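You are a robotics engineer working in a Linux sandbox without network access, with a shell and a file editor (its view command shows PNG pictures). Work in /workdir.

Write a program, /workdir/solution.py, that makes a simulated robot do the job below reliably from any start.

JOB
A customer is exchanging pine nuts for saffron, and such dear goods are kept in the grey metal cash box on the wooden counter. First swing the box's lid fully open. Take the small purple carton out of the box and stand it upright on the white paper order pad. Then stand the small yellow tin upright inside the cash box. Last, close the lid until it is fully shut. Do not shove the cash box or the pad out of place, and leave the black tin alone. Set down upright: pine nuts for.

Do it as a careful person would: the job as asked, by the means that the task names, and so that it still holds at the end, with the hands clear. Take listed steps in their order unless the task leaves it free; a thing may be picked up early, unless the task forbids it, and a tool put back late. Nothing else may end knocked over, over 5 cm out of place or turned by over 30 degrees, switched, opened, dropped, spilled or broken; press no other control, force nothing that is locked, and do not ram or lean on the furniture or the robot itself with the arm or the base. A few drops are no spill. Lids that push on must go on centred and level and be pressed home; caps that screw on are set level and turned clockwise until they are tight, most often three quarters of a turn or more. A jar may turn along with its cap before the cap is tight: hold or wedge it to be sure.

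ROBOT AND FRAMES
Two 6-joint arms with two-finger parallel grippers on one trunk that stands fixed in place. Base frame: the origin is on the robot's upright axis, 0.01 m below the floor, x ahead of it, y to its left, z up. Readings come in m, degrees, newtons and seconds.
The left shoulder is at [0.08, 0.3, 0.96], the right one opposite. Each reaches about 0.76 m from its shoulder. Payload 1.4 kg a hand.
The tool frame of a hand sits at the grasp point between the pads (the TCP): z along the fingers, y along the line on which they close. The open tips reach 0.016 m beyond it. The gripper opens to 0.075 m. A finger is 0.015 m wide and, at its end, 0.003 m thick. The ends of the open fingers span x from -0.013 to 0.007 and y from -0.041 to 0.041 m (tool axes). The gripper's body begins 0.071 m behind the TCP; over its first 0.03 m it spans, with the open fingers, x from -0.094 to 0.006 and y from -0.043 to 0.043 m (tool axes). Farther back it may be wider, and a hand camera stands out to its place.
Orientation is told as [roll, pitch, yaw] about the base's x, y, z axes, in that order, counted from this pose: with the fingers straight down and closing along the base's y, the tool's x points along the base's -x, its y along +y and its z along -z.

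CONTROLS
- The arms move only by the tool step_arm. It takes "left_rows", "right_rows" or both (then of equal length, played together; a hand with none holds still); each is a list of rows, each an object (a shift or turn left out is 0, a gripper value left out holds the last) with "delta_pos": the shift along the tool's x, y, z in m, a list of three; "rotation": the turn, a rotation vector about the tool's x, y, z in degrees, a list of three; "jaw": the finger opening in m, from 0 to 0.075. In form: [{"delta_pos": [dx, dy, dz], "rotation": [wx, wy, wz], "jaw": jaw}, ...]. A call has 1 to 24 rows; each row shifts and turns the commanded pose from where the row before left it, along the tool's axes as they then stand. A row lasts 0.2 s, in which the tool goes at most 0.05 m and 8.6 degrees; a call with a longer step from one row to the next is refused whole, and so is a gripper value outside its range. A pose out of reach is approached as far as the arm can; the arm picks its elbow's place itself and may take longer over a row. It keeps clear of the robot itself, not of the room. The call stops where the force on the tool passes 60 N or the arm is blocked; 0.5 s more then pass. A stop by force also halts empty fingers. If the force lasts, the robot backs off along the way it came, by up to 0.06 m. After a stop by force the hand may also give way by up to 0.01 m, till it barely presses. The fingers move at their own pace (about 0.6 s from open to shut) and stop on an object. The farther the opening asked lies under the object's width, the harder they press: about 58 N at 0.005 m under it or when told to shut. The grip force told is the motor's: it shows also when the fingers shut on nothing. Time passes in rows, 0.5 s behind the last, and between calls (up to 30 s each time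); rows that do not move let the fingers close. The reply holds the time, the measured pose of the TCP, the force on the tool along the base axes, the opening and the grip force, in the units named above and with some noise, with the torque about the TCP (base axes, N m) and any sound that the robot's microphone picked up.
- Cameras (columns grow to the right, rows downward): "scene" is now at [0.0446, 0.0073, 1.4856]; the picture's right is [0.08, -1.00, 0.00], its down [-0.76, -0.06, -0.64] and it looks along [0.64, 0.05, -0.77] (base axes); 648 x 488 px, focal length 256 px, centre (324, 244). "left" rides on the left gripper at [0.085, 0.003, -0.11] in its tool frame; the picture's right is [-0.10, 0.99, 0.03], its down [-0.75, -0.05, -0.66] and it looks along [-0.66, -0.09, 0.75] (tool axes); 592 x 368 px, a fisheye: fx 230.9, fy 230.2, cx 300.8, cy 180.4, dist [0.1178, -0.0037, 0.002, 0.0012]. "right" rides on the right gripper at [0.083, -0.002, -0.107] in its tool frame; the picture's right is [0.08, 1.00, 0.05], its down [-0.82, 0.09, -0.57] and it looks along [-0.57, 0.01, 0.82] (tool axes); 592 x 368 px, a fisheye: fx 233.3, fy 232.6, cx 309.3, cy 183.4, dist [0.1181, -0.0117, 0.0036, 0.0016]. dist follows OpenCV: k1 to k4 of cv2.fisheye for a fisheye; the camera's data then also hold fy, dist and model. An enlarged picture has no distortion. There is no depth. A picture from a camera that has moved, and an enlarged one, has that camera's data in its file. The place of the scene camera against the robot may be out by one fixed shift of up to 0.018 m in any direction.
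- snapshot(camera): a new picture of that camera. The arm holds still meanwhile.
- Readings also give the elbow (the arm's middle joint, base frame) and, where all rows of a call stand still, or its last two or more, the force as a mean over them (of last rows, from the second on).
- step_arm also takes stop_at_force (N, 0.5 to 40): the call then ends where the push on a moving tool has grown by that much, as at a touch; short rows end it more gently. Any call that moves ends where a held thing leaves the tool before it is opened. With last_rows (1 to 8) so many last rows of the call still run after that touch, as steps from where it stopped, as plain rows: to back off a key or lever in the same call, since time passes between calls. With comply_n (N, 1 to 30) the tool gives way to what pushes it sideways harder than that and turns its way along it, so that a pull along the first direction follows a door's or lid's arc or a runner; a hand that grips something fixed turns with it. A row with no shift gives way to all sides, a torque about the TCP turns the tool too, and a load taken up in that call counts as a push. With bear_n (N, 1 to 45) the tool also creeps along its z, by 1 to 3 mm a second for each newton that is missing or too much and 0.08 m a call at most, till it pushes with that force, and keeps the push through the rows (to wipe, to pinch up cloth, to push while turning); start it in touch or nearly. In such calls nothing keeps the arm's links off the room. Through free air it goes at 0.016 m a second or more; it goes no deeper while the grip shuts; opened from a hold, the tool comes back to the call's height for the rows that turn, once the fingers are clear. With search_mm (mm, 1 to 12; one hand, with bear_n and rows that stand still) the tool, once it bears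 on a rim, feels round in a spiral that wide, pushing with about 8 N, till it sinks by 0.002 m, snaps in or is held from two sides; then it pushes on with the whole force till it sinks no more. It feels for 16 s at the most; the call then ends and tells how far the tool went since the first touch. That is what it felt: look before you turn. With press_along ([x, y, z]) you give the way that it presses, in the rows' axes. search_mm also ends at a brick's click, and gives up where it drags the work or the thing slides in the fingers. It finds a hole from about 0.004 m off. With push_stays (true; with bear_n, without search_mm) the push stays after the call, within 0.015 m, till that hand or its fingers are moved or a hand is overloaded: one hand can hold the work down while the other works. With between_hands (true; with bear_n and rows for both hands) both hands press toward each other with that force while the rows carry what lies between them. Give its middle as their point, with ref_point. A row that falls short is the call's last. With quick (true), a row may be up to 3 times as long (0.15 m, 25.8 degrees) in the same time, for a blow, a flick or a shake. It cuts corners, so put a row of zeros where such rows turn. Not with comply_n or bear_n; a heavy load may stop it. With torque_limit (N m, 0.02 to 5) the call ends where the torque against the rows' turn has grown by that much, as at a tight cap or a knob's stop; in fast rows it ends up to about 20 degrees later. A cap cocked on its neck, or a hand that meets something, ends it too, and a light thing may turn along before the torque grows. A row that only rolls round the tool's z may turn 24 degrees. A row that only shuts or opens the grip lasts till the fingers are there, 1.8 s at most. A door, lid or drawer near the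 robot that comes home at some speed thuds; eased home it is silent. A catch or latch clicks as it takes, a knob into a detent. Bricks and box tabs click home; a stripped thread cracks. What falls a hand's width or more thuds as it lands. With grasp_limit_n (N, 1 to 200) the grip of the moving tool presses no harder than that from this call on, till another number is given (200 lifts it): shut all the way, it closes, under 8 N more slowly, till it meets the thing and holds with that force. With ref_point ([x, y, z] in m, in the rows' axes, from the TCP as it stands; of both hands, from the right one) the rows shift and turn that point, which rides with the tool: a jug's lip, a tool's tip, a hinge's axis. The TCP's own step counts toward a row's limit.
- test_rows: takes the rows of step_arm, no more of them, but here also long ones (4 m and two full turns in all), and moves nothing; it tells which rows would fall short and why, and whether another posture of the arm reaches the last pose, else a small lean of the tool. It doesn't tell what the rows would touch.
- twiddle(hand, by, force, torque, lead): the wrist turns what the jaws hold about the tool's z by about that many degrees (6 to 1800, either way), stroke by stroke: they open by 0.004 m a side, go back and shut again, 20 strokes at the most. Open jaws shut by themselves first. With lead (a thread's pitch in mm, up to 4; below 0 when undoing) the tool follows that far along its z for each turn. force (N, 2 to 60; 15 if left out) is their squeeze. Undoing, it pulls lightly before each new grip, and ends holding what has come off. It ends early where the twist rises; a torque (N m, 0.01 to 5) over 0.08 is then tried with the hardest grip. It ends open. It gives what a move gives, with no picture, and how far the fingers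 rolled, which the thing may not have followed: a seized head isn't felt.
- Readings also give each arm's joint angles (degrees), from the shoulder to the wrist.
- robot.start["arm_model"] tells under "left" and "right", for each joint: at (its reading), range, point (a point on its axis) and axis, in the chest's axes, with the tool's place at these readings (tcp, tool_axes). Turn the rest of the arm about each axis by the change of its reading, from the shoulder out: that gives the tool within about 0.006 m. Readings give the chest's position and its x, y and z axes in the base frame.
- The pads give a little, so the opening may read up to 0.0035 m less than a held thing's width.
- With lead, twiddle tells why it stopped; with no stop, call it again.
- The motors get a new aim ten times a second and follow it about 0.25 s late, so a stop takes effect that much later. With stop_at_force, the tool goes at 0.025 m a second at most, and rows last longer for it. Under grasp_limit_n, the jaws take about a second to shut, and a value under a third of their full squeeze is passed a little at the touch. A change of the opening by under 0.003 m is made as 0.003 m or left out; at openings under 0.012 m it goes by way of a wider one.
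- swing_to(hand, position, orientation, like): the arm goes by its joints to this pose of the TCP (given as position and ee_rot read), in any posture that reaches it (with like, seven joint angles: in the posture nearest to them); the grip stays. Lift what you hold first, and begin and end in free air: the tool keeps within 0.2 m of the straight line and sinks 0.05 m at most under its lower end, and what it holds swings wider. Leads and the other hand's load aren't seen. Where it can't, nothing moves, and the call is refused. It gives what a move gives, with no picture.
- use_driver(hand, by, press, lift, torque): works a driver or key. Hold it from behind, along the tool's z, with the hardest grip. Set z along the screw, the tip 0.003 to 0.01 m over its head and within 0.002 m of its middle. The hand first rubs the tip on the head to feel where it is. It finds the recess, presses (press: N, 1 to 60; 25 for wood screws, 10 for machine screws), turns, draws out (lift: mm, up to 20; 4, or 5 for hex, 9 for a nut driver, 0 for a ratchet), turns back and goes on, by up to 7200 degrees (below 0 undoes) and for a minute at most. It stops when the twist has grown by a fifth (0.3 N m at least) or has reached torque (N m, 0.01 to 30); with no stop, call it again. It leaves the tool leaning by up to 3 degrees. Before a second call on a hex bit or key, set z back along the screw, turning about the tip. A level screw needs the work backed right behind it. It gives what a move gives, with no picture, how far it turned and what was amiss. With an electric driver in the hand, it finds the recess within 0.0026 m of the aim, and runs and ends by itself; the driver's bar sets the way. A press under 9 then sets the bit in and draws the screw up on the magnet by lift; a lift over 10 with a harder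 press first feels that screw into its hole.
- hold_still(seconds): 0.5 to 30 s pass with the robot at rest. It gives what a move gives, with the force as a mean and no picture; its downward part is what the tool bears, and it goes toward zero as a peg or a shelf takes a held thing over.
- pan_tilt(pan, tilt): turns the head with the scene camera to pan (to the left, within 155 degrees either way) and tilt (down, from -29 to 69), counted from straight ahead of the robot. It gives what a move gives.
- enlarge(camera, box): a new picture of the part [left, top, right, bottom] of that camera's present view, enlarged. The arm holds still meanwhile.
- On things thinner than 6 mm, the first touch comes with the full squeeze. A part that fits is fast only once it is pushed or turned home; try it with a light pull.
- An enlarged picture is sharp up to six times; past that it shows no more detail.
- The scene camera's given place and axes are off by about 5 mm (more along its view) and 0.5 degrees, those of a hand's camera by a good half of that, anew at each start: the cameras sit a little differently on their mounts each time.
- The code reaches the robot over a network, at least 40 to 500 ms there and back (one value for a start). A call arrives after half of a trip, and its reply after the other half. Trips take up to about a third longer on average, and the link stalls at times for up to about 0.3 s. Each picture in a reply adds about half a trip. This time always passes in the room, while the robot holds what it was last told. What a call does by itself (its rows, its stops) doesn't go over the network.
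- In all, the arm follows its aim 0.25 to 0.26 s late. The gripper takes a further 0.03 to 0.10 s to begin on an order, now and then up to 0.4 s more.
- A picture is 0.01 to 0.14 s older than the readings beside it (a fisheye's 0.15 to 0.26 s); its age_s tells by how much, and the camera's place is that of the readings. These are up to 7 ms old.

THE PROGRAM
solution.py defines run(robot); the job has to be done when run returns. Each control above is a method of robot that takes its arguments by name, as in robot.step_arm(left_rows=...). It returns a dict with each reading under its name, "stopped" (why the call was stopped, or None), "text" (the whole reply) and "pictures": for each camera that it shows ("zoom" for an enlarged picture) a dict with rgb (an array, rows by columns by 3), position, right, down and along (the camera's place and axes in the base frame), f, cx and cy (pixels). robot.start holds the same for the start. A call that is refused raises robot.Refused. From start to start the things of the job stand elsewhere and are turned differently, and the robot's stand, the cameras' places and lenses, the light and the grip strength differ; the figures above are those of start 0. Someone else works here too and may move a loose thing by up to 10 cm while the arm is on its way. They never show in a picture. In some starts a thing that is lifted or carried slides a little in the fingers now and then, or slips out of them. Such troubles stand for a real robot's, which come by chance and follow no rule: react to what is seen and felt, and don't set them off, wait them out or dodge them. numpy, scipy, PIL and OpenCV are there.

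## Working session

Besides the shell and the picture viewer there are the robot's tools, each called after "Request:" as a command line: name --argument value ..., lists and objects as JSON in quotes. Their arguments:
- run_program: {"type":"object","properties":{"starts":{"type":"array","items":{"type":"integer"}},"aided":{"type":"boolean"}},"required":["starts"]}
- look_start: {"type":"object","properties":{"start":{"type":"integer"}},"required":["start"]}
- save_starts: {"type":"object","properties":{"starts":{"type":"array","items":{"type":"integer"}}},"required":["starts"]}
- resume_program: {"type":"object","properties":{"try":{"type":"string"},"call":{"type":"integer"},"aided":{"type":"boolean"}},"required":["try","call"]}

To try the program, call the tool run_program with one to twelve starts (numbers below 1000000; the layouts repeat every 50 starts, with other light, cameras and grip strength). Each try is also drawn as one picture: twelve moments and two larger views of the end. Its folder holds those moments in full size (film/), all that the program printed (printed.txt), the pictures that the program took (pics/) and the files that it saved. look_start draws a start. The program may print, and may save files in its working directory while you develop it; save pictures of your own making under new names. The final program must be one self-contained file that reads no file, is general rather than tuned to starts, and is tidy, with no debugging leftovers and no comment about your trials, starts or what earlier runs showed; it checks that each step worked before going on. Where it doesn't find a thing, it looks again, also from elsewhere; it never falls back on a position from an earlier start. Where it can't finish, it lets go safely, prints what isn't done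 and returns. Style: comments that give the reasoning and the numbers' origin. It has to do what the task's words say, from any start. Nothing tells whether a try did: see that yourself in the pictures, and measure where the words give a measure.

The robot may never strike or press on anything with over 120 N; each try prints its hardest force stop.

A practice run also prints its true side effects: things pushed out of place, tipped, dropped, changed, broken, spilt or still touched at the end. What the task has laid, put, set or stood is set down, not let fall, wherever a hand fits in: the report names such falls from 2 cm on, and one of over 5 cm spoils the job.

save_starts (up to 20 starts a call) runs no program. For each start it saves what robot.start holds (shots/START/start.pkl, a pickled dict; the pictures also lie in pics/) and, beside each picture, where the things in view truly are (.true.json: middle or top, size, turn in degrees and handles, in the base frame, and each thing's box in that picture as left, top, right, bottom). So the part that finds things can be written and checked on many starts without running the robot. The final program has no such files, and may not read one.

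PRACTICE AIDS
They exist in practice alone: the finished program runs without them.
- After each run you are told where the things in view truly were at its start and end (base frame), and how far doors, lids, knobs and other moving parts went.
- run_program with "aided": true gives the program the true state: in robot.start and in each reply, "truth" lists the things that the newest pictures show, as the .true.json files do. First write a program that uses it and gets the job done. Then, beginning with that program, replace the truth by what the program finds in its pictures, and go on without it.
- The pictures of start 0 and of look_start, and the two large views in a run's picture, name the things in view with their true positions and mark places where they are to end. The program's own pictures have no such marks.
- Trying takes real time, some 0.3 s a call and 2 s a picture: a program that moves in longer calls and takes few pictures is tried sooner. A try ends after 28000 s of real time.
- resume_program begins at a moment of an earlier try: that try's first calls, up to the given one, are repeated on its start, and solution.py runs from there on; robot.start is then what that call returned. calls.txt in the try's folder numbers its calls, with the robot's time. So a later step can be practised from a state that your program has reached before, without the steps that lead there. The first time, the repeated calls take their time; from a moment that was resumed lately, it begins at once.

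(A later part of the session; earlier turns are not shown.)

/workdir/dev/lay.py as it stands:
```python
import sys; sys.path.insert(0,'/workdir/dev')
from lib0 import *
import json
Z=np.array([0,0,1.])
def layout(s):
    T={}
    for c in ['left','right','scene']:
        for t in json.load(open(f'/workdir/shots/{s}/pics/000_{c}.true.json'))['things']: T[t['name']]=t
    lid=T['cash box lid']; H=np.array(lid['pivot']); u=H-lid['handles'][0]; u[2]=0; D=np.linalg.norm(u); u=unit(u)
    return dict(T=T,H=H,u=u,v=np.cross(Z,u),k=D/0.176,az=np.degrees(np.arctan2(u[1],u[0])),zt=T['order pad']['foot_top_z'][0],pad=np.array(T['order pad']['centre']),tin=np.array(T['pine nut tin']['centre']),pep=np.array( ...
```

```bash
cd /workdir; for s in 150 157; do echo == $s; grep -v '^ ' runs/100_start$s/log.txt | grep -E 'plan|held up|gripped|holding|standing|released|!!|lost|slip' | sed 's/lid 105.0 box/B/; s/  */ /g; s/\[ /[/g; s/ \]/]/g' | cut -c1-250; cat runs/100_start$s/printed.txt | tail -20; done
```

```text
== 150
#101 held up [4.7 5.3 5.8 5.6 6.7 10.3 13.9 17.9] || lid -0.0 box -1,-2 y-1 t0
#155 plan direct 35 34.73 ('right', 0.0647) [49.8 4. 93.7 -10.3 50.] [61.2 -16.9 94.5 45. 50.] || B 6,-9 y-2 t0
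#162 !! range right -8.792 [48.2 62.4 10.2 76.9 -41.7 48.5] || B 6,-9 y-2 t0
#163 !! range right -8.718 [48.6 62.3 10.3 77.2 -41.9 48.9] || B 6,-9 y-2 t0
#164 !! range right -7.819 [48.9 61.8 11.2 77. -42.1 49.3] || B 6,-9 y-2 t0
#165 !! range right -6.714 [49.1 61.2 12.3 76.7 -42.2 49.6] || B 6,-9 y-2 t0
#166 !! range right -6.009 [49.3 60.8 13. 76.6 -42.3 49.8] || B 6,-9 y-2 t0
#167 !! range right -5.783 [49.4 60.7 13.2 76.6 -42.4 50.] || B 6,-9 y-2 t0
#168 !! range right -5.56 [49.6 60.5 13.4 76.6 -42.4 50.1] || B 6,-9 y-2 t0
#174 held up [-8.9 -8.6 -6.7 -2.5 4.8] || B 6,-9 y-2 t0
#178 !! range right -8.864 [48. 62.5 10.1 76.7 -41.6 48.2] || B 6,-9 y-2 t0
#179 !! range right -8.811 [48.4 62.4 10.2 77. -41.8 48.7] || B 6,-9 y-2 t0
#180 !! range right -8.232 [48.7 62.1 10.8 77.1 -42. 49.1] || B 6,-9 y-2 t0
#181 !! range right -7.457 [49.1 61.6 11.5 77. -42.2 49.5] || B 6,-9 y-2 t0
#182 !! range right -5.718 [49.3 60.6 13.3 76.4 -42.3 49.7] || B 6,-9 y-2 t0
#183 !! range right -5.492 [49.4 60.5 13.5 76.4 -42.3 49.9] || B 6,-9 y-2 t0
#190 held up [-8.1 -4.5 -7.2 -4.5 2.1 6.4] || B 6,-9 y-2 t0
#194 !! range right -9.42 [48. 62.7 9.6 77.2 -41.7 48.4] || B 6,-9 y-2 t0
#195 !! range right -9.166 [48.4 62.5 9.8 77.4 -41.9 48.9] || B 6,-9 y-2 t0
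#196 !! range right -8.937 [48.9 62.4 10.1 77.7 -42.2 49.5] || B 6,-9 y-2 t0
#197 !! range right -8.733 [49.4 62.2 10.3 78. -42.4 50.] || B 6,-9 y-2 t0
#198 !! range right -8.126 [49.7 61.9 10.9 78. -42.6 50.4] || B 6,-9 y-2 t0
#199 !! range right -8.053 [50.1 61.8 10.9 78.3 -42.7 50.9] || B 6,-9 y-2 t0
#200 !! range right -7.157 [50.3 61.3 11.8 78.1 -42.9 51.1] || B 6,-9 y-2 t0
#201 !! range right -6.311 [50.5 60.8 12.7 77.9 -42.9 51.3] || B 6,-9 y-2 t0
#202 !! range right -6.105 [50.6 60.7 12.9 77.9 -43. 51.5] || B 6,-9 y-2 t0
#208 held up [-11.4 -5.9 -6.2 -3.5 1.7] || B 6,-9 y-2 t0
#212 !! range right -6.337 [47.9 61. 12.7 75.7 -41.7 48.3] || B 6,-9 y-2 t0
#213 !! range right -6.53 [48.1 61.1 12.5 75.9 -41.7 48.5] || B 6,-9 y-2 t0
#214 !! range right -5.489 [48.3 60.5 13.5 75.6 -41.8 48.7] || B 6,-9 y-2 t0
#215 !! range right -6.3 [48.4 61. 12.7 76.1 -41.9 48.8] || B 6,-9 y-2 t0
#216 !! range right -6.061 [48.6 60.8 12.9 76.1 -42. 49.] || B 6,-9 y-2 t0
#217 !! range right -5.824 [48.7 60.7 13.2 76.1 -42. 49.2] || B 6,-9 y-2 t0
#218 !! range right -5.799 [48.9 60.7 13.2 76.2 -42.1 49.3] || B 6,-9 y-2 t0
#219 !! range right -5.696 [49. 60.6 13.3 76.3 -42.2 49.5] || B 6,-9 y-2 t0
#220 !! range right -5.596 [49.1 60.5 13.4 76.4 -42.3 49.7] || B 6,-9 y-2 t0
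#236 gripped 0.0671 0.0647 || B 6,-9 y-2 t0
#237 holding 0.0671 || B 6,-9 y-2 t0 carton [0.475, 0.031, 1.026] t1 y77
#238 holding 0.0647 || B 6,-9 y-2 t0 carton [0.614, -0.157, 1.03] t20 y136
#239 holding 0.0647 || B 6,-9 y-2 t0 carton [0.616, -0.156, 0.973] t18 y136
#254 held up [9.3 12.4 16. 19.2 22.] || B 6,-9 y-2 t0 carton [0.623, -0.149, 0.952] t13 y137
#254 standing [5.4 5.1 12.] || B 6,-9 y-2 t0
#254 holding 0.0647 || B 6,-9 y-2 t0
#256 released || B 6,-9 y-2 t0 carton [0.628, -0.145, 0.948] t0 y137
#265 plan direct 16 15.74 ('right', 0.0475) [50.5 -15.3 93.9 15. 50.] [50.9 4. 94.3 15. 50.] || B 6,-9 y-2 t0
#290 gripped 0.0441 0.0475 || B 6,-9 y-2 t0 tin [0.506, -0.136, 0.939] t0 y-167
#291 holding 0.0441 || B 6,-9 y-2 t0 tin [0.505, -0.137, 1.023] t2 y-167
#291 !! drop at 8 10 || B 6,-9 y-2 t0
#292 !! None ['heard: thud'] || B 6,-9 y-2 t0 tin [0.497, -0.011, 0.943] t0 y-166
#292 holding 0.0101 || B 6,-9 y-2 t0
#298 plan direct 13 13.06 ('left', 0.0459) [49.6 -3.1 93.7 -45. 40.] [50.9 3.7 94.1 -30. 40.] || B 6,-9 y-2 t0
#323 gripped 0.0441 0.0459 || B 6,-9 y-2 t0 tin [0.499, -0.009, 0.943] t0 y-167
#324 holding 0.0441 || B 6,-9 y-2 t0 tin [0.497, -0.008, 1.04] t1 y-167
#325 holding 0.0441 || B 6,-9 y-2 t0 tin [0.51, 0.055, 1.039] t0 y-155
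#326 holding 0.0441 || B 6,-9 y-2 t0 tin [0.509, 0.056, 0.993] t1 y-154
#343 held up [-6.4 -7.5 -4.8 -3.8 -4.8 -3.1 -1.8 1.7 5.6 9.9] || B 6,-9 y-2 t0 tin [0.518, 0.053, 0.944] t2 y-154
#343 standing [7.6 -3.3 -8.1] || B 6,-9 y-2 t0
#343 holding 0.0441 || B 6,-9 y-2 t0
#345 released || B 6,-9 y-2 t0 tin [0.518, 0.052, 0.943] t0 y-154
#373 !! None ['heard: click'] || lid -0.0 box -2,-5 y-1 t0 tin [0.509, 0.057, 0.943] t0 y-154
Done.
== 157
#96 held up [6.4 5.9 6.1 7.1 8.7 12.2 15.9 19.7] || lid -0.0 box -3,-3 y-1 t0
#149 plan direct 25 24.91 ('right', 0.0634) [56.2 1.9 93.6 2.1 50.] [62.5 -21.1 94.3 0. 50.] || B -1,-5 y-3 t0
#155 !! range right -5.709 [39.2 62.5 13.3 60.6 -27.4 25.8] || B -1,-5 y-3 t0
#172 gripped 0.0632 0.0634 || B -1,-5 y-3 t0 carton [0.564, 0.023, 0.926] t0 y92
#173 holding 0.0636 || B -1,-5 y-3 t0 carton [0.514, 0.023, 1.008] t1 y92
#173 !! drop at 7 12 || B -1,-5 y-3 t0
#174 holding 0.0122 || B -1,-5 y-3 t0 carton [0.527, -0.131, 0.909] t90 y167
#179 plan direct 107 107.1 ('right', 0.0632) [51.7 -13.9 92.4 76.6 50.] [43.9 -15.7 93.5 135. -40.] || B -1,-5 y-3 t0
#195 held up [-1. -1. -0.2 -2.2 2.1 5.8 10.] || B -1,-5 y-3 t0
#208 held up [5.1 4.2 4.3 5.8 3.2 7.4 11.2 15.3] || B -1,-5 y-3 t0
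#221 held up [-3.2 -4. -6.2 -4.8 -0.6 3.1 7.4] || B -1,-5 y-3 t0
#234 held up [1.9 2.9 1.6 -0.8 3. 7.3 11.4] || B -1,-5 y-3 t0
#234 !! range right -3.065 [8.9 50.2 22.1 91.1 47.9 -68.1] || B -1,-5 y-3 t0
#240 plan direct 106 106.5 ('right', 0.0632) [51.7 -13.9 92.4 76.5 50.] [43.8 -22.9 93.5 120. -40.] || B -1,-5 y-3 t0
#256 held up [5.8 4.4 2.3 4.2 3.5 6.7 10.7 14.9] || B -1,-5 y-3 t0
#269 held up [5.2 5.4 1.4 2.1 2.6 6.8 10.9 15.2] || B -1,-5 y-3 t0
#281 held up [-3.2 -1.3 -6.4 -6.1 -1.9 2.3 6.2] || B -1,-5 y-3 t0
#295 held up [3.5 0. 2.6 0.4 2.6 6.4 10.9 14.6] || B -1,-5 y-3 t0
#301 plan direct 107 107.4 ('right', 0.0632) [51.7 -13.9 92.4 76.6 50.] [43.8 -22.9 93.5 120. -40.] || B -1,-5 y-3 t0
#317 held up [6.9 6.1 3.8 6.5 3. 5.1 7.5 11.5 15.7] || B -1,-5 y-3 t0
#331 held up [1. 2.6 1.6 -0.4 3.5 7.6 11.5 15.7] || B -1,-5 y-3 t0
#344 held up [-4.6 -6.1 -5.2 -1.2 2.8 7.2] || B -1,-5 y-3 t0
#358 held up [3.4 4.5 3.5 2.7 3.3 7.1 11.4 15.] || B -1,-5 y-3 t0
#364 plan direct 108 108.1 ('right', 0.0632) [51.7 -13.9 92.4 76.6 50.] [43.8 -22.9 93.5 120. -40.] || B -1,-5 y-3 t0
#381 held up [6. 1.9 -0.5 -0.5 3.2 7.6 11.3 15.2] || B -1,-5 y-3 t0
#394 held up [3.1 5.9 2.7 -0.4 4. 7.5 11.9] || B -1,-5 y-3 t0
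#407 held up [-2. -3.8 -6.5 -3.8 -0.3 3.6 7.6] || B -1,-5 y-3 t0
#421 held up [-1.5 0. -0.3 -2.6 0.6 3. 7.2 11.5] || B -1,-5 y-3 t0
#421 !! range right -3.102 [8.7 49.7 23.1 91.1 48. -68.7] || B -1,-5 y-3 t0
#427 plan direct 109 108.8 ('right', 0.0632) [51.7 -13.9 92.4 76.6 50.] [43.8 -22.9 93.5 120. -40.] || B -1,-5 y-3 t0
#444 held up [7.4 5.4 5.7 6.5 4.4 8. 12.3 16.2 20.4] || B -1,-5 y-3 t0
#456 held up [5.9 5. -0.4 0.9 4.2 8.3 12.3] || B -1,-5 y-3 t0
#468 held up [-3.7 -0.7 -2.2 -4.3 -0.1 3.9 8.] || B -1,-5 y-3 t0
#481 held up [4.5 0.5 -1.3 -0.2 3.8 7.7 11.7] || B -1,-5 y-3 t0
#481 !! range right -3.599 [8.7 50.5 21.5 91.6 47.9 -68.4] || B -1,-5 y-3 t0
#487 plan direct 109 109.3 ('right', 0.0632) [51.7 -13.9 92.4 76.6 50.] [43.8 -22.9 93.5 120. -40.] || B -1,-5 y-3 t0
#503 held up [0.4 0.8 1.5 -0.2 3.6 7.6 11.5 15.6] || B -1,-5 y-3 t0
#516 held up [4.4 1.3 -1.2 -0.2 3.2 7.9 11.7] || B -1,-5 y-3 t0
#527 held up [-7.9 -5.5 -5.4 -4.2 -0.3 4.1] || B -1,-5 y-3 t0
#540 held up [1.5 -2.8 -1.6 -1.1 -0.8 3.3 7.1 11.] || B -1,-5 y-3 t0
#540 !! range right -3.064 [8.7 49.9 22.9 91.1 48. -68.7] || B -1,-5 y-3 t0
#546 plan direct 110 110.5 ('right', 0.0632) [51.7 -13.9 92.4 76.6 50.] [43.8 -22.9 93.5 120. -40.] || B -1,-5 y-3 t0
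#563 held up [3.1 2.4 -0.2 -0.1 3.7 7.2 11.2 15.9] || B -1,-5 y-3 t0
#575 held up [5.5 0.3 -1.3 1.3 4.1 7.9 11.8] || B -1,-5 y-3 t0
#588 held up [-4.8 -5.9 -7.2 -4.6 -0.6 3.3 7.2] || B -1,-5 y-3 t0
#603 held up [1.1 -2. -2.5 -1.5 -0.8 3.7 7.6 11.3] || B -1,-5 y-3 t0
#603 !! range right -3.406 [8.8 50.6 21.4 91.4 47.9 -68.1] || B -1,-5 y-3 t0
#609 plan direct 111 110.7 ('right', 0.0632) [51.7 -13.9 92.4 76.6 50.] [43.8 -22.9 93.5 120. -40.] || B -1,-5 y-3 t0
#625 held up [3.1 1.7 2.9 3.6 3.7 7.9 12.1 16.2] || B -1,-5 y-3 t0
#638 held up [-2.5 -2.9 -2.7 -0.3 4. 8.2 12.5] || B -1,-5 y-3 t0
#650 held up [-5. -4.4 -8.2 -4.3 -0.4 3.7 7.3] || B -1,-5 y-3 t0
#663 held up [-0.1 -1.7 -0.4 4. 7.7 12.1] || B -1,-5 y-3 t0
#669 plan direct 112 112.4 ('right', 0.0632) [51.7 -13.9 92.4 76.5 50.] [43.8 -22.9 93.5 120. -40.] || B -1,-5 y-3 t0
#685 held up [3.5 5.5 3.5 1.5 4.2 8.1 12. 15.6] || B -1,-5 y-3 t0
#698 held up [0.6 2.2 -1.9 -0.2 3.6 7.8 11.7] || B -1,-5 y-3 t0
#711 held up [-5.8 -7.3 -4.7 -0.6 3.2 7.4] || B -1,-5 y-3 t0
#725 held up [3.4 2.5 3.7 -0.4 3.3 7.2 10.9 15.1] || B -1,-5 y-3 t0
#731 plan direct 112 112.4 ('right', 0.0632) [51.7 -13.9 92.4 76.5 50.] [43.8 -22.9 93.5 120. -40.] || B -1,-5 y-3 t0
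#747 held up [8.6 4.6 5. 2.3 3.4 7.7 10.7 14.9] || B -1,-5 y-3 t0
#759 held up [0.2 -1.3 0.5 -0.2 4.1 8.1 11.5] || B -1,-5 y-3 t0
#772 held up [-2. -0.7 -2.5 -4.6 -0.8 3.1 7.6] || B -1,-5 y-3 t0
#786 held up [0.9 3.5 3. 2.3 1. 4.7 8.8 12.6 17.] || B -1,-5 y-3 t0
#792 plan direct 114 114.2 ('right', 0.0632) [51.7 -13.9 92.4 76.6 50.] [43.8 -22.9 93.5 120. -40.] || B -1,-5 y-3 t0
#807 held up [3.4 0.6 -0.7 0.9 3.8 8. 12.] || B -1,-5 y-3 t0
#820 held up [3.3 2.7 1.1 -0. 3.8 7.5 11.9 15.8] || B -1,-5 y-3 t0
#832 held up [-8.6 -6.2 -6.9 -4.2 -0.2 3.6] || B -1,-5 y-3 t0
#845 held up [2.5 0.4 -0.2 1.2 3.5 7.9 12.2] || B -1,-5 y-3 t0
#845 !! range right -3.189 [9. 50. 22.4 91.2 47.9 -68.3] || B -1,-5 y-3 t0
Not done: stand the carton on the pad, stand the tin in the box, shut the lid (the purple carton does not get to its place).
```

```bash
cd /workdir; ls runs/100_start157 | head; grep -v '^ ' runs/100_start157/log.txt | awk -F'[# ]' '$2>=176 && $2<=236' | sed 's/lid 105.0 box/B/; s/  */ /g; s/\[ /[/g; s/ \]/]/g' | cut -c1-220; cat src/c_arm.py
```

```text
calls.txt
film
film.png
log.txt
out.pkl
pics
printed.txt
solution.py
#178 see purple carton [0.518 -0.135 0.9] 256.6 0.9569 (np.float64(0.0), 90, 0) score 1 || B -1,-5 y-3 t0
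#179 see yellow tin [0.518 -0.284 0.9] -0.001444 0.9609 score 0.85 || B -1,-5 y-3 t0
#179 plan direct 107 107.1 ('right', 0.0632) [51.7 -13.9 92.4 76.6 50.] [43.9 -15.7 93.5 135. -40.] || B -1,-5 y-3 t0
#179 go 16 0.1814 || B -1,-5 y-3 t0
#182 see hand [0.539 -0.127 0.897] 263.8 0.9566 (np.float64(9.625824024329527), 90, 0) score 0.6917 || B -1,-5 y-3 t0
#182 sight [1.4 -7.7 -21.5] 7.135 9.626 0.8271 0.6917 -3.1 || B -1,-5 y-3 t0
#182 offset [9.8 9. 0.6] || B -1,-5 y-3 t0
#185 see hand [0.534 -0.124 0.895] 264.6 0.9567 (np.float64(10.54415039170145), 90, 0) score 1 || B -1,-5 y-3 t0
#185 sight [7. 2.2 -5.3] 0.8162 10.54 0.7982 1 -3.1 || B -1,-5 y-3 t0
#195 held up [-1. -1. -0.2 -2.2 2.1 5.8 10.] || B -1,-5 y-3 t0
#198 see hand [0.534 -0.123 0.895] 264.7 0.9568 (np.float64(10.485598270786204), 90, 0) score 1 || B -1,-5 y-3 t0
#198 sight [7.7 -0.6 -3.8] 0.1442 10.49 0.9003 1 -3.1 || B -1,-5 y-3 t0
#208 held up [5.1 4.2 4.3 5.8 3.2 7.4 11.2 15.3] || B -1,-5 y-3 t0
#211 see hand [0.535 -0.124 0.895] 264.6 0.9569 (np.float64(10.697649857255424), 90, 0) score 0.9917 || B -1,-5 y-3 t0
#211 sight [7.7 -1.8 -3.5] -0.1528 10.7 0.8864 0.9917 -3.1 || B -1,-5 y-3 t0
#221 held up [-3.2 -4. -6.2 -4.8 -0.6 3.1 7.4] || B -1,-5 y-3 t0
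#224 see hand [0.534 -0.124 0.895] 264.4 0.9569 (np.float64(10.298975738908279), 90, 0) score 0.9833 || B -1,-5 y-3 t0
#224 sight [6.8 -1.2 -3.2] -0.1926 10.3 0.9254 0.9833 -3.1 || B -1,-5 y-3 t0
#234 held up [1.9 2.9 1.6 -0.8 3. 7.3 11.4] || B -1,-5 y-3 t0
#234 !! range right -3.065 [8.9 50.2 22.1 91.1 47.9 -68.1] || B -1,-5 y-3 t0
#235 go 17 0.17 || B -1,-5 y-3 t0
# ---------------------------------------------------------------- arms

OPEN = 0.075                # widest opening of the jaws
TIP = 0.016                 # the fingertips lie this far beyond the TCP
CAMERA = np.array([0.092, 0, -0.13])    # the hand camera's housing: a 2 cm cube on a thin rod, behind the lens
HAND_DOWN = np.diag([-1.0, 1.0, -1.0])


def hand_axes(heading, tilt, roll=0):
    """Tool axes with the fingers raised by tilt from straight down toward heading.

    With no roll the jaws close level and the camera hangs under the hand; with
    a roll of 90 degrees either way one finger lies above the other.
    """
    return turn(UP, heading) @ turn([0, 1, 0], -tilt) @ HAND_DOWN @ turn(UP, roll)


def hand_gap(points, position, axes, opening):
    """How far a hand stays from the points; the parts behind the fingers count 1 cm larger than they are."""
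    local = (points - position) @ axes
    x, y, back = local[:, 0], abs(local[:, 1]), -local[:, 2]
    half_width = np.interp(back, (-TIP, 0.02, 0.07, 0.11, 0.14), (0.003, 0.011, 0.035, 0.035, 0.02)) + opening / 2
    bulge = np.interp(back, (-TIP, 0.02, 0.06), (0.013, 0.035, 0.104))
    body = np.max([-TIP - back, back - 0.28, y - half_width, x - 0.007, -x - bulge], axis=0)
    rod = np.linalg.norm([x - np.clip(x, 0, CAMERA[0]), y, back + CAMERA[2]], axis=0) - 0.015
    return min(body.min(), rod.min(), np.linalg.norm(local - CAMERA, axis=1).min() - 0.025)


class Arm:
    """One arm: its kinematics, the pose it was told (aim) and the pose it reads."""

    # Lengths and joint ranges as robot.start["arm_model"] gives them. The elbow
    # is straight at 13.75 degrees and is kept 5 degrees short of that.
    SHOULDER, UPPER, FORE, WRIST, KINK = 0.02, 0.264, 0.2522, 0.074, 13.75
    TOOL = np.array([0.044, 0.0, 0.1663])
    LOWEST = np.array([-100, -60, 19, -88, -88, -118])
    HIGHEST = np.array([100, 100, 175, 88, 88, 118])
    # N m per radian: the motors' torque against the joints' lag behind the aim.
    STIFFNESS = np.array([80, 80, 80, 10, 10, 10])

    def __init__(self, robot, side):
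        self.robot, self.side = robot, side
        self.outward = 1 if side == "left" else -1
        self.base = np.array([0.06, 0.3 * self.outward, 0.96])
        self.home = np.array([*(self.base + [0.22, 0.13 * self.outward, 0.16]), 30 * self.outward, 30])
        self.heard, self.squint = "", 0.0
        # Where this arm finds things, less where the head camera sees them.
        self.offset = self.doubted_offset = np.zeros(3)
        self.read(robot.start)
        self.aim, self.aim_axes = self.position, self.axes

    def read(self, reply):
        """Take in a reply; False if the call was stopped, which sets the aim back to the hand."""
        self.position = np.array(reply[f"{self.side}_position"])
        self.axes = Rotation.from_euler("xyz", reply[f"{self.side}_ee_rot"], degrees=True).as_matrix() @ HAND_DOWN
        self.width, self.squeeze = reply[f"{self.side}_width"], reply[f"{self.side}_finger_force"]
        self.heard += "".join(line for line in reply["text"].splitlines() if line.startswith("heard"))
        if reply.get("stopped"):
            self.aim, self.aim_axes = self.position, self.axes
        return not reply.get("stopped")

    def joints(self, position, axes):
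        """The joint angles for a pose of the TCP; the elbow loses a degree for each mm out of reach."""
        wrist = position - axes @ self.TOOL - self.base
        out, across = level(heading_of(wrist)), level(heading_of(wrist) + 90)
        thumb, fingers = axes[:, 0], axes[:, 2]
        link = unit(fingers - (fingers @ across) * across)
        square = np.cross(across, link)
        far, high = (wrist - self.WRIST * link) @ out - self.SHOULDER, wrist[2] - self.WRIST * link[2]
        stretch = (far ** 2 + high ** 2 - self.UPPER ** 2 - self.FORE ** 2) / (2 * self.UPPER * self.FORE)
        bend = np.arccos(max(stretch, -1)) if stretch < 1 else 2.25 * (1 - stretch)
        shoulder = heading_of((high, far)) - heading_of((self.UPPER + self.FORE * np.cos(bend),
                                                         self.FORE * np.sin(bend)))
        elbow = np.degrees(bend) + self.KINK
        return np.array([heading_of(wrist), shoulder, elbow,
                         heading_of((link[2], link @ out)) % 360 - shoulder - elbow,
                         np.degrees(np.arcsin(fingers @ across)),
                         heading_of((square @ thumb, np.cross(square, thumb) @ fingers))])

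    def pose(self, joints):
        """The pose of the TCP at these joint angles."""
        out, across = level(joints[0]), level(joints[0] + 90)
        upper, fore, link = (turn(across, angle) @ UP for angle in np.cumsum(joints[1:4]) - [0, self.KINK, 0])
        square = np.cross(across, link)
        fingers = turn(square, -joints[4]) @ link
        thumb = turn(fingers, joints[5]) @ square
        axes = np.column_stack([thumb, np.cross(fingers, thumb), fingers])
        wrist = self.base + self.SHOULDER * out + self.UPPER * upper + self.FORE * fore + self.WRIST * link
        return wrist + axes @ self.TOOL, axes

    def bearing_of(self, point):
        return heading_of(point - self.base)

    def slack(self, poses):
        """How many degrees the joints stay from their limits in all of the poses."""
        joints = np.array([self.joints(*pose) for pose in poses])
        return np.minimum(joints - self.LOWEST, self.HIGHEST - joints).min()

    def lag(self, position, axes, force, point=(0, 0, 0)):
        """By how many degrees the soft joints give way when a point of the hand exerts a force."""
        joints = self.joints(position, axes)
        places = [origin + turned @ point for origin, turned in map(self.pose, [joints, *(joints + 0.01 * np.eye(6))])]
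        return np.degrees((np.array(places[1:]) - places[0]) @ force / np.radians(0.01) / self.STIFFNESS)

    def pushing(self, position, axes, force, point=(0, 0, 0)):
        """The aim at which the hand exerts a force while it stays in this pose."""
        joints = self.joints(position, axes) + self.lag(position, axes, force, point)
        return self.pose(np.clip(joints, self.LOWEST, self.HIGHEST))

    def rows(self, poses, step, degrees, jaw=None):
        """The rows that lead the aim through the poses, step metres and so many degrees a row at most."""
        rows = []
        for (start, start_axes), (position, axes) in zip([(self.aim, self.aim_axes), *poses], poses):
            whole_turn = rotvec(start_axes.T @ axes)
            count = int(max(np.linalg.norm(position - start) / step, np.linalg.norm(whole_turn) / degrees)) + 1
            for done in range(count):
                now = start_axes @ from_rotvec(whole_turn * done / count)
                rows.append({"delta_pos": ((position - start) @ now / count).tolist(),
                             "rotation": (whole_turn / count).tolist(),
                             **({} if jaw is None else {"jaw": float(jaw)})})
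        return rows

    def follow(self, poses, step=0.03, jaw=None, **options):
        """Go through the poses, as far as the joints' ranges allow. False if the robot stopped the move."""
        if self.slack(poses) < -3: say("!! range", self.side, self.slack(poses), self.joints(*poses[-1]))
        # A row that falls short would leave the robot with another aim than the one noted here.
        poses = [self.attainable(*pose) for pose in poses]
        rows = self.rows(poses, step, 8, jaw)
        self.aim, self.aim_axes = poses[-1]
        return all(self.read(self.robot.step_arm(**{f"{self.side}_rows": rows[first:first + 24]}, **options))
                   for first in range(0, len(rows), 24))

    def move(self, position, axes=None, **options):
        return self.follow([(position, self.aim_axes if axes is None else axes)], **options)

    def shift(self, by, **options):
        return self.move(self.aim + by, **options)

    def set_jaws(self, opening, **options):
        return self.move(self.aim, jaw=opening, **options)

    def settle(self, position, tolerance, along):
        """Work off the joints' friction until the hand reads the position along some directions."""
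        for _ in range(10):
            miss = along.T @ along @ (position - self.position)
            distance = np.linalg.norm(miss)
            if distance < tolerance or (self.aim - self.position) @ miss > 0.016 * distance:
                break
            self.shift(unit(miss) * np.clip(distance, 1.8 * tolerance, 0.006))

    def reachable(self, position, axes, spare=2):
        """The position, drawn toward the shoulder until the elbow has some degrees to spare.

        Level jaws slide back along the sides of what stands between them.
        """
        inward, across = -level(self.bearing_of(position)), axes[:, 1]
        if abs(across[2]) < 0.1 and abs(inward @ across) < 0.75:
            inward = unit(inward - inward @ across * across)
        for _ in range(300):
            if self.joints(position, axes)[2] >= self.LOWEST[2] + spare:
                break
            position = position + 0.001 * inward
        return position

    def attainable(self, position, axes):
        """The pose, brought within the joints' ranges; the hand's turn gives way before its place does."""
        for _ in range(3):
            joints = self.joints(self.reachable(position, axes, 0), axes)
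            reached, axes = self.pose(np.clip(joints, self.LOWEST, self.HIGHEST))
        return reached, axes

    def lower(self, target, steer=0.0):
        """Creep down to the target's height; False if the hand is held up before.

        The force reading drowns in the joints' friction, but the position is
        steady to 0.1 mm: at a touch the hand stays behind its aim, and 8 mm of
        that press with 1 to 2 N.
        """
        top, lags = self.position[2], [self.position[2] - self.aim[2]]
        while self.position[2] > target[2] + 0.002:
            step = np.clip(steer * (target - self.position), -0.004, 0.004) * [1, 1, 0] - 0.004 * UP
            stuck = self.position[2] > top - 0.003 and self.aim[2] > top - 0.008
            moved = self.move(self.reachable(self.aim + step, self.aim_axes))
            # At first the joints stick, until the aim leads by some mm.
            lags = [*([] if stuck else lags), self.position[2] - self.aim[2]]
            if not moved or lags[-1] - min(lags[-6:]) > 0.012:
                say("held up", np.array(lags) * 1000)
                return False
        say("lowered", np.array(lags) * 1000)
        return True

    def travel(self, position, axes, **options):
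        """Go to a pose through free air, by the joints, never lower than the lower end."""
        start, end = self.joints(self.aim, self.aim_axes), self.joints(position, axes)
        floor = min(self.aim[2], position[2])
        poses = [self.pose(joints) for joints in np.linspace(start, end, int(abs(end - start).max() / 6) + 2)[1:]]
        done = self.follow([(np.maximum(point, [-9, -9, floor]), turned) for point, turned in poses], **options)
        # Friction accounts for 1 cm at most. Beyond that the robot has cut the move short and
        # taken the pose it reached as its aim.
        if np.linalg.norm(self.aim - self.position) > 0.02:
            self.aim, self.aim_axes = self.position, self.axes
            return False
        return done

    def park(self):
        """Rise clear of the counter and swing out of the head camera's sight."""
        position = self.home[:3]
        if self.aim[2] < position[2] - 0.06:
            heading = heading_of(self.aim - self.base)
            risen = self.aim - 0.02 * level(heading) + (position[2] - 0.04 - self.aim[2]) * UP
            # High up the wrist cannot keep the fingers pointing down.
            self.move(risen, self.aim_axes if self.slack([(risen, self.aim_axes)]) > 0 else hand_axes(heading, 30))
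        self.travel(position, hand_axes(*self.home[3:]), step=0.045)

    def withdraw(self):
        """Back off along the fingers, then park."""
        backs = [(self.aim - back * self.aim_axes[:, 2], self.aim_axes) for back in (0.015, 0.03, 0.045, 0.06)]
        self.follow([(self.aim, self.aim_axes), *(pose for pose in backs if self.slack([pose]) > 0)], step=0.015)
        self.park()

    def finger_misses(self, view, side):
        """How far along the jaws a dark finger's inner edge shows from where it is, at twelve points."""
        across = np.arange(-0.008, 0.008, 0.0002)
        lines = np.array([[(-0.013 - 0.3 * (TIP - z), side * self.width / 2 + y, z) for y in across]
                          for z in np.linspace(-0.015, 0.008, 12)])
        light = view.sample(view.light, self.position + lines @ self.axes.T)
        return across[(side * gaussian_filter1d(light, 4, order=1, mode="nearest")).argmin(1)]

    def look(self):
        """The hand camera's view. Its given place is some mm off; along the jaws the fingers show by how much."""
        # The picture is up to 0.26 s older than its pose: let the arm come to rest.
        self.read(self.robot.hold_still(seconds=0.5))
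        view = View(self.robot.snapshot(camera=self.side)["pictures"][self.side])
        middles = (self.finger_misses(view, -1) + self.finger_misses(view, 1)) / 2
        if (abs(middles - np.median(middles)) < 0.0005).mean() > 0.7:
            self.squint = np.median(middles)
        view.eye -= self.squint * self.axes[:, 1]
        return view


def both_rows(aims):
    """One row a hand for each entry of aims, which gives both arms a pose."""
    return {f"{arm.side}_rows": arm.rows([aim[arm] for aim in aims], np.inf, np.inf) for arm in aims[0]}


def can_pass(aims):
    """Whether the robot lets both arms' aims go this way; it keeps them clear of each other."""
    return "short" not in next(iter(aims[0])).robot.test_rows(**both_rows(aims))["text"]


def play(aims, **options):
    """Move both arms through the aims. False if the robot stopped the move."""
    reply = next(iter(aims[0])).robot.step_arm(**both_rows(aims), **options)
    for arm, (arm.aim, arm.aim_axes) in aims[-1].items():
        arm.read(reply)
    return not reply["stopped"]


def move_together(aim, degrees=1.5):
    """Lead both arms to a new aim at the same pace, with so many degrees a row for the fastest joint.

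    If the aims would meet on the way, the shoulders bow apart by some degrees. False if even that does not help.
    """
    spans = {arm: (arm.joints(arm.aim, arm.aim_axes), arm.joints(*pose)) for arm, pose in aim.items()}
    count = min(int(max(abs(end - start).max() for start, end in spans.values()) / degrees) + 1, 24)
    for bow in np.outer(range(4), np.eye(6)[0]):
        aims = [{arm: arm.pose(start + (end - start) * share + arm.outward * bow * np.sin(np.pi * share))
                 for arm, (start, end) in spans.items()} for share in np.arange(1, count + 1) / count]
        if can_pass(aims):
            return play(aims)
        say("!! bow", bow[0])
    return False
```

```bash
cd /workdir; sed -n '/^class Thing/,$p' src/b_see.py | head -260; cat dev/w2.py
```

```text
class Thing:
    """A thing on the counter: the middle of its foot, its heading, its size against the usual one and how it lies.

    A kind of thing gives its shape and its colour. The usual sizes only start
    the fit; place, heading and size all come from the pictures.
    """

    least_score = 0.4
    apartness = 1           # how much its own colour just outside the outline speaks against a match

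    def __init__(self, foot, heading=0.0, scale=1.0, lie=UPRIGHT):
        self.foot, self.heading, self.scale, self.lie = np.array(foot, float), heading, scale, lie
        self.axes = turn(UP, heading) @ from_rotvec(lie)
        self.extent = scale * abs(from_rotvec(lie)) @ self.size
        self.height = self.extent[2]
        self.middle = self.foot + UP * self.height / 2

    @staticmethod
    def headings(lie=UPRIGHT):
        """The headings that look different from each other."""
        return range(-90, 90 if lie in (UPRIGHT, ON_HEAD) else 270, 15)

    def moved(self, shift):
        return type(self)(self.foot + shift, self.heading, self.scale, self.lie)

    def at(self, local):
        """A point of the upright, usual-size shape in the base frame."""
        return self.middle + self.scale * (local - UP * self.size[2] / 2) @ self.axes.T

    def covers(self, points, margin=0.0):
        """Whether the points lie over the thing's footprint, by at least the margin."""
        local = (points - self.foot) @ turn(UP, self.heading)
        return bool((abs(local[..., :2]) < self.extent[:2] / 2 - margin).all())

    def points(self):
        return self.at(grid(np.linspace(-0.5, 0.5, 3), np.linspace(-0.5, 0.5, 5), (0, 0.5, 1)) * self.size)

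    def outline(self, screen):
        return screen.hull(self.points())

    def doubt(self, view):
        """What speaks against a match, beyond its colour."""
        return 0.0

    def best_shift(self, view, image, directions, reach):
        """Slide the outline along two directions to where it is fullest of the thing's colour."""
        screen = Screen(view.eye, self.middle)
        rim, normals = along_outline(self.outline(screen), 36)
        step = min(self.size[:2]) / 12
        centre = rim.mean(0)
        inside, outside = np.vstack([rim - step * normals, (rim[::2] + centre) / 2]), rim + 1.5 * step * normals
        # The upper part counts more, since the box's wall may hide the lower one.
        weights = 1 + (inside[:, 1] - centre[1]) / np.ptp(rim[:, 1])
        steps = np.arange(-(reach // step), reach // step + 1) * step
        shifts = np.stack(np.meshgrid(steps, steps), -1).reshape(-1, 2) @ directions
        scores = (view.sample(image, screen.solid(inside) + shifts[:, None]) @ weights / weights.sum()
                  - self.apartness * view.sample(image, screen.solid(outside) + shifts[:, None]).mean(1))
        return scores.max(), self.moved(shifts[scores.argmax()])

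    def edges(self, view, image, reach):
        """Points in space on the rays where the thing's colour ends, near its outline."""
        screen = Screen(view.eye, self.middle)
        rim, normals = along_outline(self.outline(screen), 120)
        offsets = np.linspace(-1.5, 1.5, 61) * reach
        lines = rim[:, None] + offsets[:, None] * normals[:, None]
        profiles = view.sample(image, screen.solid(lines), outside=np.nan)
        seen = ~np.isnan(profiles).any(1)
        profiles = gaussian_filter1d(np.nan_to_num(profiles), 0.7, axis=0, mode="wrap")
        fall = -gaussian_filter1d(profiles, 2.5, axis=1, order=1, mode="nearest")
        best = (fall * np.exp(-0.5 * (offsets / (1.5 * reach)) ** 2)).argmax(1)
        before = np.arange(len(offsets)) < best[:, None]
        drop = (profiles * before).max(1) - np.where(before, 1, profiles).min(1)
        return screen.solid(lines[np.arange(len(rim)), best][seen & (drop > 0.45)])

    def fitted(self, view, image, freedom):
        """Fit the outline to the colour's edges.

        freedom is how far x, y, z, heading, scale and lean (about its own x) may plausibly be off.
        Returns the fitted thing and the share of its outline that was seen.
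        """
        start, freedom = np.array([*self.foot, self.heading, self.scale, self.lie[0]]), np.array(freedom)
        screen = Screen(view.eye, self.middle)
        noise = max(0.0006, 0.5 * screen.distance / view.picture["f"])

        def varied(change):
            values = start + change * freedom
            return type(self)(values[:3], *values[3:5], (values[5], *self.lie[1:]))

        def misfit(change):
            gaps = beyond_outline(varied(change).outline(screen), edges) / noise
            # Stray edges count little (Cauchy), and neighbouring points err together (0.3).
            return np.r_[0.3 * np.sign(gaps) * np.sqrt(np.log1p((gaps / slack) ** 2)) * slack, change]

        change = np.zeros(6)
        for part in (1, 0.7, 0.4, 0.3):
            reach = max(part * min(self.size[:2]) / 6, 2.5 * noise)
            slack = max(1, reach / noise / 4)
            edges = screen.flat(varied(change).edges(view, image, reach))
            if len(edges) < 15:
                return self, 0.0
            change = least_squares(misfit, change, diff_step=1e-3, max_nfev=15).x
        gaps = beyond_outline(varied(change).outline(screen), edges)
        return varied(change), (abs(gaps) < 3 * noise).sum() / 120

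    def as_it_lies(self, view):
        return self.fitted(view, self.colour(view), HEAD_FREEDOM)


class Box(Thing):
    """The shut cash box. Its own x runs from the lock to the hinge, its y to the left."""

    name = "cash box"
    size = (0.168, 0.250, 0.087)
    HINGE = np.array([0.0855, 0, 0.055])
    STOP = 105

    @staticmethod
    def headings(lie=UPRIGHT):
        return range(-45, 46, 5)

    def lock(self):
        return Lock(self.at((-0.088, 0, 0.020)), self.heading, self.scale)

    def cloud(self, angle):
        """Points on the walls and on the lid when that is so far open."""
        walls = along_outline(rounded_rectangle(0.082, 0.123, 0.002, 0)[:, :2], 100)[0]
        lid = grid(np.linspace(-0.09, 0.08, 15), np.linspace(-0.127, 0.127, 21), (self.HINGE[2], self.size[2]))
        return self.at([*((x, y, z) for x, y in walls for z in (0, 0.03, self.HINGE[2])),
                        *(self.HINGE + (lid - self.HINGE) @ turn([0, 1, 0], angle).T)])

    def points(self):
        x, y, z = self.size
        return self.at(np.vstack([rounded_rectangle(x / 2, y / 2, 0.008, 0.012),
                                  rounded_rectangle(x / 2, y / 2, 0.008, z - 0.010),
                                  rounded_rectangle(x / 2 - 0.010, y / 2 - 0.010, 0.008, z)]))

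    @staticmethod
    def colour(view):
        return (1 - view.wood) * ramp(view.light, -0.55, -0.25)


class Pad(Thing):
    name = "order pad"
    size = (0.090, 0.127, 0.008)

    @staticmethod
    def colour(view):
        """White paper, or the red strip that binds it."""
        return np.maximum(ramp(view.light, 0.15, 0.65) * (1 - view.wood), ramp(view.red - view.yellow, 0.2, 0.5))

    def is_gone(self, view):
        """Whether wood shows where the pad should be."""
        spots = self.at(grid(np.linspace(-0.4, 0.4, 7), np.linspace(-0.4, 0.4, 9), [1]) * self.size)
        return view.sample(view.wood, spots).mean() > 0.15

    def doubt(self, view):
        """Unlike other white or red patches, the pad has wood all round it."""
        ring = along_outline(rounded_rectangle(0.06, 0.08, 0.01, 0)[:, :2], 40)[0]
        return 0.5 * (1 - view.sample(view.wood, self.at(np.pad(ring, ((0, 0), (0, 1))))).mean())


class Goods(Thing):
    """A thing that is carried, and so may slip and fall over. A band of print round its sides tells its top."""

    least_score = 0.25

    def bites(self):
        """Where the TCP may go: how far past the thing's middle, and how far below its top.

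        With the first a short aim still grips it and it hangs plumb; others are for the end of the reach.
        """
        return [(0.004, 0.022)]

    def holds(self):
        """The headings from which a hand can take it, each with the width between the jaws."""
        return [(self.heading + 90 * quarter, round(self.extent[1 - quarter % 2], 4)) for quarter in range(4)]

    def legibility(self, view, ink):
        """1 if the print shows where it should, -1 if at the other end, 0 if at neither or at both."""
        half_x, half_y, middle = np.divide(self.size, 2)
        ring, normals = along_outline(rounded_rectangle(half_x, half_y, self.corner, 0)[:, :2], 100)
        ring = ring[normals @ (unit(view.eye - self.middle) @ self.axes)[:2] > 0.2]
        band = np.array([(x, y, share * self.size[2] - middle) for x, y in ring
                         for share in np.linspace(*self.band, 8)]).reshape(-1, 3)
        right, wrong = (view.sample(ink, self.at(band * [1, 1, end] + middle * UP)).sum() for end in (1, -1))
        return (right - wrong) / (right + wrong + 0.05 * len(band) + 1)

    def as_it_lies(self, view):
        """Fit it in each way that it may lie. It is upright unless outline and print clearly speak against that."""
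        image, ink = self.colour(view), self.ink(view)

        def fit(lie):
            matches = [type(self)(self.foot, heading, 1, lie).best_shift(view, image, np.eye(3)[:2], 0.04)
                       for heading in self.headings(lie)]
            thing = max(matches, key=lambda match: match[0] + 0.2 * match[1].legibility(view, ink))[1]
            thing, share = thing.fitted(view, image, HEAD_FREEDOM)
            say_lie(lie, thing, share, thing.legibility(view, ink))
            return share + 0.5 * thing.legibility(view, ink) + 0.2 * (lie == UPRIGHT), thing, share

        return max(map(fit, self.lies), key=lambda result: result[0])[1:]


class Carton(Goods):
    name = "purple carton"
    size, corner = (0.035, 0.066, 0.060), 0.001
    lies = UPRIGHT, ON_FACE, ON_SIDE, ON_HEAD
    band = 0.15, 0.4
    squeeze = 10

    def bites(self):
        """Its sides are flat, so its near upper corner will do."""
        return [*super().bites(), (-0.012, 0.014)]

    @staticmethod
    def colour(view):
        return ramp(np.minimum(view.red, -view.yellow), 0.05, 0.25) * ramp(view.red, 0.95, 0.75)

    @staticmethod
    def ink(view):
        """The orange picture on its lower half."""
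        return ramp(view.red, 0.45, 0.65) * ramp(view.yellow, -0.15, 0.15)


class Tin(Goods):
    name = "yellow tin"
    size, corner = (0.046, 0.046, 0.0595), 0.023
    lies = UPRIGHT, ON_FACE, ON_HEAD
    band = 0.76, 0.88
    squeeze = 25

    @staticmethod
    def headings(lie=UPRIGHT):
        return Thing.headings(lie) if lie == ON_FACE else (0,)

    def bites(self):
        return [*super().bites(), *([(-0.016, 0.022)] if self.lie == ON_FACE else [])]

    def holds(self):
        if self.lie == ON_FACE:
            return super().holds()
        return [(heading, round(self.extent[0], 4)) for heading in range(-105, 106, 15)]

    @staticmethod
    def colour(view):
        """Yellower for its redness than the wood, whose own hue changes with the light."""
        hue = np.clip(view.wood_tint[1] / max(view.wood_tint[0], 0.1), 1.15, 1.8)
        return ramp(view.yellow - hue * np.maximum(view.red, 0.08), 0.06, 0.18)

    @staticmethod
    def ink(view):
        """The brown name under its top."""
        return ramp(view.red, 0.25, 0.45) * ramp(view.yellow, 0.35, 0.55)

    def outline(self, screen):
        """The near side of the label; the metal top and rims have no colour of their own."""
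        towards = (screen.eye - self.middle) @ self.axes / self.scale
        spread = np.degrees(np.arccos(min(self.corner / np.hypot(*towards[:2]), 0.9)))
        arc = np.array([self.corner * level(heading_of(towards) + angle) for angle in np.linspace(-spread, spread, 15)])
        return screen.flat(self.at(np.vstack([arc + 0.07 * self.size[2] * UP, arc[::-1] + 0.93 * self.size[2] * UP])))

from see import *
import see
ims=[];names=[]
for a in sys.argv[2:]:
    r,n=a.split(':'); o=pickle.load(open(f'runs/{r}/out.pkl','rb'))
    for k in n.split(','):
        e=[e for e in o if e['n']<=int(k)][-1]; v=View(e['picture']); t=e['thing'] and getattr(see,e['thing'][0])(*e['thing'][1:])
        im=draw(v,[t]); ims.append(im[::-1,::-1].copy() if v.eye[2]<1.4 else im); names.append(f"{r[-3:]} #{e['n']} {e['tag']}"); print(names[-1],v.grey,v.wood_tint)
cols=int(sys.argv[1]); w=min(592,1700//cols); mont(ims,'pics/m.png',cols,(w,int(w*0.68)),names)
```

```bash
cd /workdir; python dev/w2.py 2 100_start157:178,182,185,198; sed -n '184,200p' runs/100_start157/calls.txt | cut -c1-300; grep -E '^ ' runs/100_start157/log.txt | sed -n '1,3p' | cut -c1-300
```

```text
157 #178 purple carton [ 0.01 -0.01] [0.25 0.34]
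157 #182 hand [0.05 0.04] [0.26 0.28]
157 #185 hand [0.05 0.04] [0.26 0.27]
157 #198 hand [0.05 0.04] [0.26 0.27]
184 269.7 s hold_still
185 269.8 s snapshot
186 271.0 s step_arm
187 271.8 s step_arm
188 272.6 s step_arm
189 273.3 s step_arm
190 274.1 s step_arm
191 274.9 s step_arm
192 275.7 s step_arm
193 276.5 s step_arm
194 277.3 s step_arm
195 278.1 s step_arm
196 279.7 s step_arm
197 280.7 s hold_still
198 280.8 s snapshot
199 281.9 s step_arm
200 282.7 s step_arm
```

View /workdir/pics/m.png

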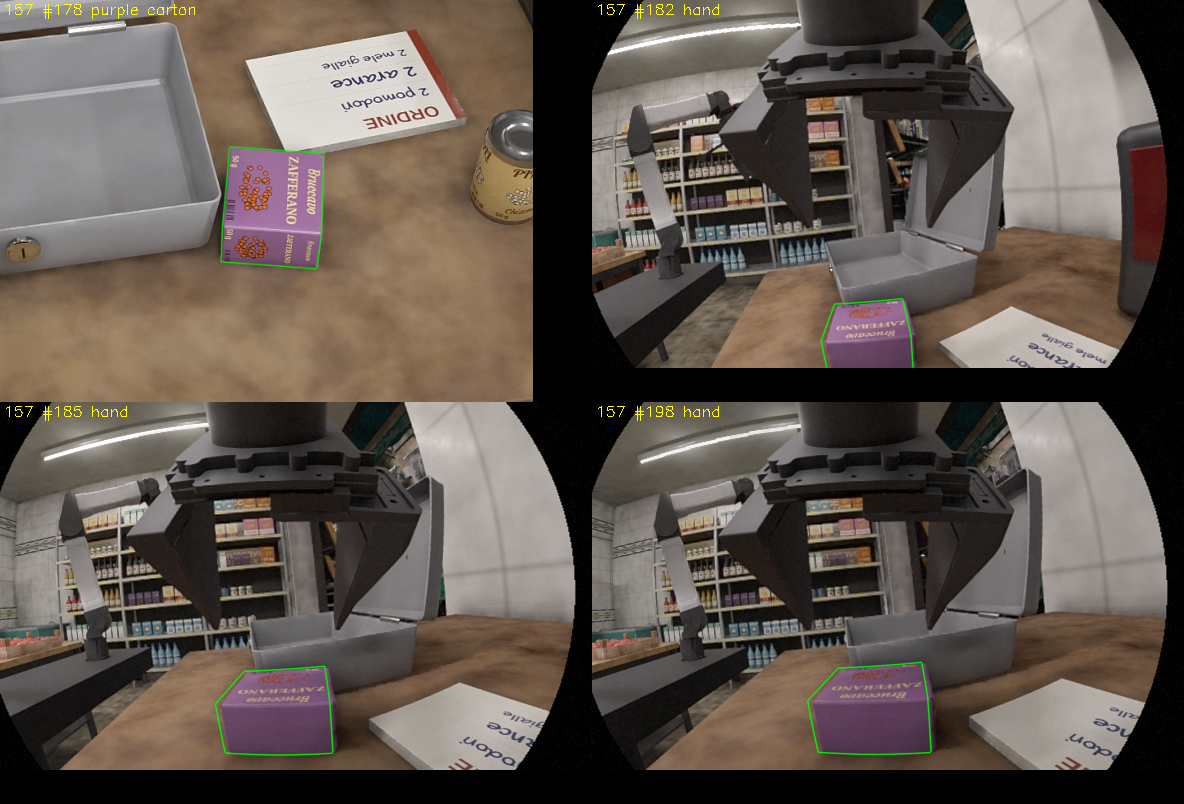

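```bash
cd /workdir/dev; cat t44.py; cat see.py | head -30; sed -n 1,30p dbg.py
```

```text
from t37 import *
def one(r):
    v,box,pad,tin=scene(r); box=box.moved(0.012*level(box.heading)); other=Carton(pad.foot,0)
    H=box.at(grid((-0.005,-0.025),(0,-0.03,-0.06),[0.004])),lambda t:box.covers(t.foot,.015)
    g=np.random.default_rng(int(r[-2:])+int(sys.argv[2])); out=[]
    for k in range(2):
        while 1:
            loc=[g.uniform(-.06,.06),g.uniform(-.1,.06),0]
            t=Tin(box.at(loc),g.uniform(-180,180),0.96,ON_FACE)
            if box.covers(t.points(),0.005) and (k or loc[0]>0.035): break
        out.append(f"{r[-3:]} box {box.foot[0]:.2f} loc ({loc[0]*100:.0f},{loc[1]*100:.0f}) h{wrap(t.heading-box.heading):.0f}: "+legs(v,box,pad,tin,t,other,*H))
    return '\n'.join(out)
if __name__=='__main__':
    from multiprocessing import Pool
    for l in Pool(2).imap(one,sorted(glob.glob('/workdir/runs/'+sys.argv[1]+'*'))): print(l,flush=True)
import sys,pickle,json; sys.path.insert(0,'/workdir/dev')
from lay import layout
from mont import mont
exec(open('/workdir/src/a_base.py').read()+open('/workdir/src/b_see.py').read())
np.set_printoptions(precision=2,suppress=True,linewidth=220)
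def true_things(T):
    o={}
    for n,K,d in(('cash box',Box,90),('order pad',Pad,90),('pine nut tin',Tin,0),('saffron carton',Carton,90)):
        if n in T:
            t=T[n]; o[K]=K([*t['centre'][:2],t['foot_top_z'][0]],wrap(t['yaw']+d,180),sum(t['size'])/sum(K.size) if K is not Box else t['size'][0]/0.254)
    return o
def draw(view,things,im=None,col=(0,255,0),k=1,pts=None):
    if im is None: im=cv2.resize((255*(view.picture['rgb'][:,:,::-1]/255.)**0.75).astype(np.uint8),None,fx=k,fy=k,interpolation=cv2.INTER_CUBIC)
    for t in things:
        if t is None: continue
        s=Screen(view.eye,t.middle); P=s.solid(along_outline(t.outline(s),200)[0]); uv=(np.array(view.pixels(P)).T+0.5)*k-0.5
        cv2.polylines(im,[np.int32(np.clip(uv,-9999,9999)*16)],True,col,1,cv2.LINE_AA,4)
    if pts is not None:
        for p in (np.array(view.pixels(pts)).T+0.5)*k-0.5: cv2.circle(im,tuple(np.int32(p*16)),16,(0,0,255),-1,cv2.LINE_AA,4)
    return im
def true_box(L): return Box([*(L['H']-0.0855*L['k']*L['u'])[:2],L['zt']],L['az'],L['k'])

LIES=[]
def say_lie(*a): LIES.append(a)


import pickle as _pk, traceback as _tb
np.set_printoptions(precision=3, suppress=True, linewidth=200)
_OUT, _T, _N, _LOG = [], {}, [0], []
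def _state():
    l, b = _T.get('cash box lid'), _T.get('cash box')
    if not l or not b: return ''
    _T.setdefault('_b0', b); d = (np.array(b['centre']) - _T['_b0']['centre']) * 1000
    s = f"lid {l['now']} box {d[0]:.0f},{d[1]:.0f} y{b['yaw'] - _T['_b0']['yaw']:.0f} t{b['tilt']}"
    for n in ('saffron carton', 'pine nut tin'):
        if n in _T:
            t = _T[n]; k = (t['centre'], t['tilt'], t['yaw'])
            if _T.get('_' + n) != k: s += f" {n.split()[-1]} {t['centre']} t{t['tilt']} y{t['yaw']:.0f}"
            _T['_' + n] = k
    return s
def say(*a):
    _LOG.append(f'#{_N[0]} ' + ' '.join(str(np.round(x, 3 if abs(x).max() < 2 else 1)) if isinstance(x, np.ndarray) else f'{x:.4g}' if isinstance(x, float) else str(x) for x in a) + ' || ' + _state())
    if a and a[0] in globals().get('_TAGS', ()):
        h = _JOB[0].head; note(str(a[:2]), h.close_up(_JOB[0].lid.seen.at((-0.05, 0.05, 0.12)), 0.45), None, 0)
        note('left', View(h.robot.snapshot(camera='left')['pictures']['left']), None, 0)
def say_lie(*a): pass
def note(tag, view, thing, score):
    _OUT.append(dict(tag=tag, picture=view.picture, grey=view.grey, n=_N[0], truth=dict(_T), thing=thing and (type(thing).__name__, thing.foot, thing.heading, thing.scale, thing.lie)))
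    if thing: say('see', tag, thing.foot, float(thing.heading), float(thing.scale), thing.lie if any(thing.lie) else '', 'score', float(score))
class _Wrap:
    def __init__(s, robot): s.robot, s.start, s.Refused = robot, robot.start, robot.Refused; s.take(robot.start)
    def take(s, r): _T.update({t['name']: t for t in r.get('truth', []) if 'centre' in t})
    def __getattr__(s, name):
        def f(**kw):
```

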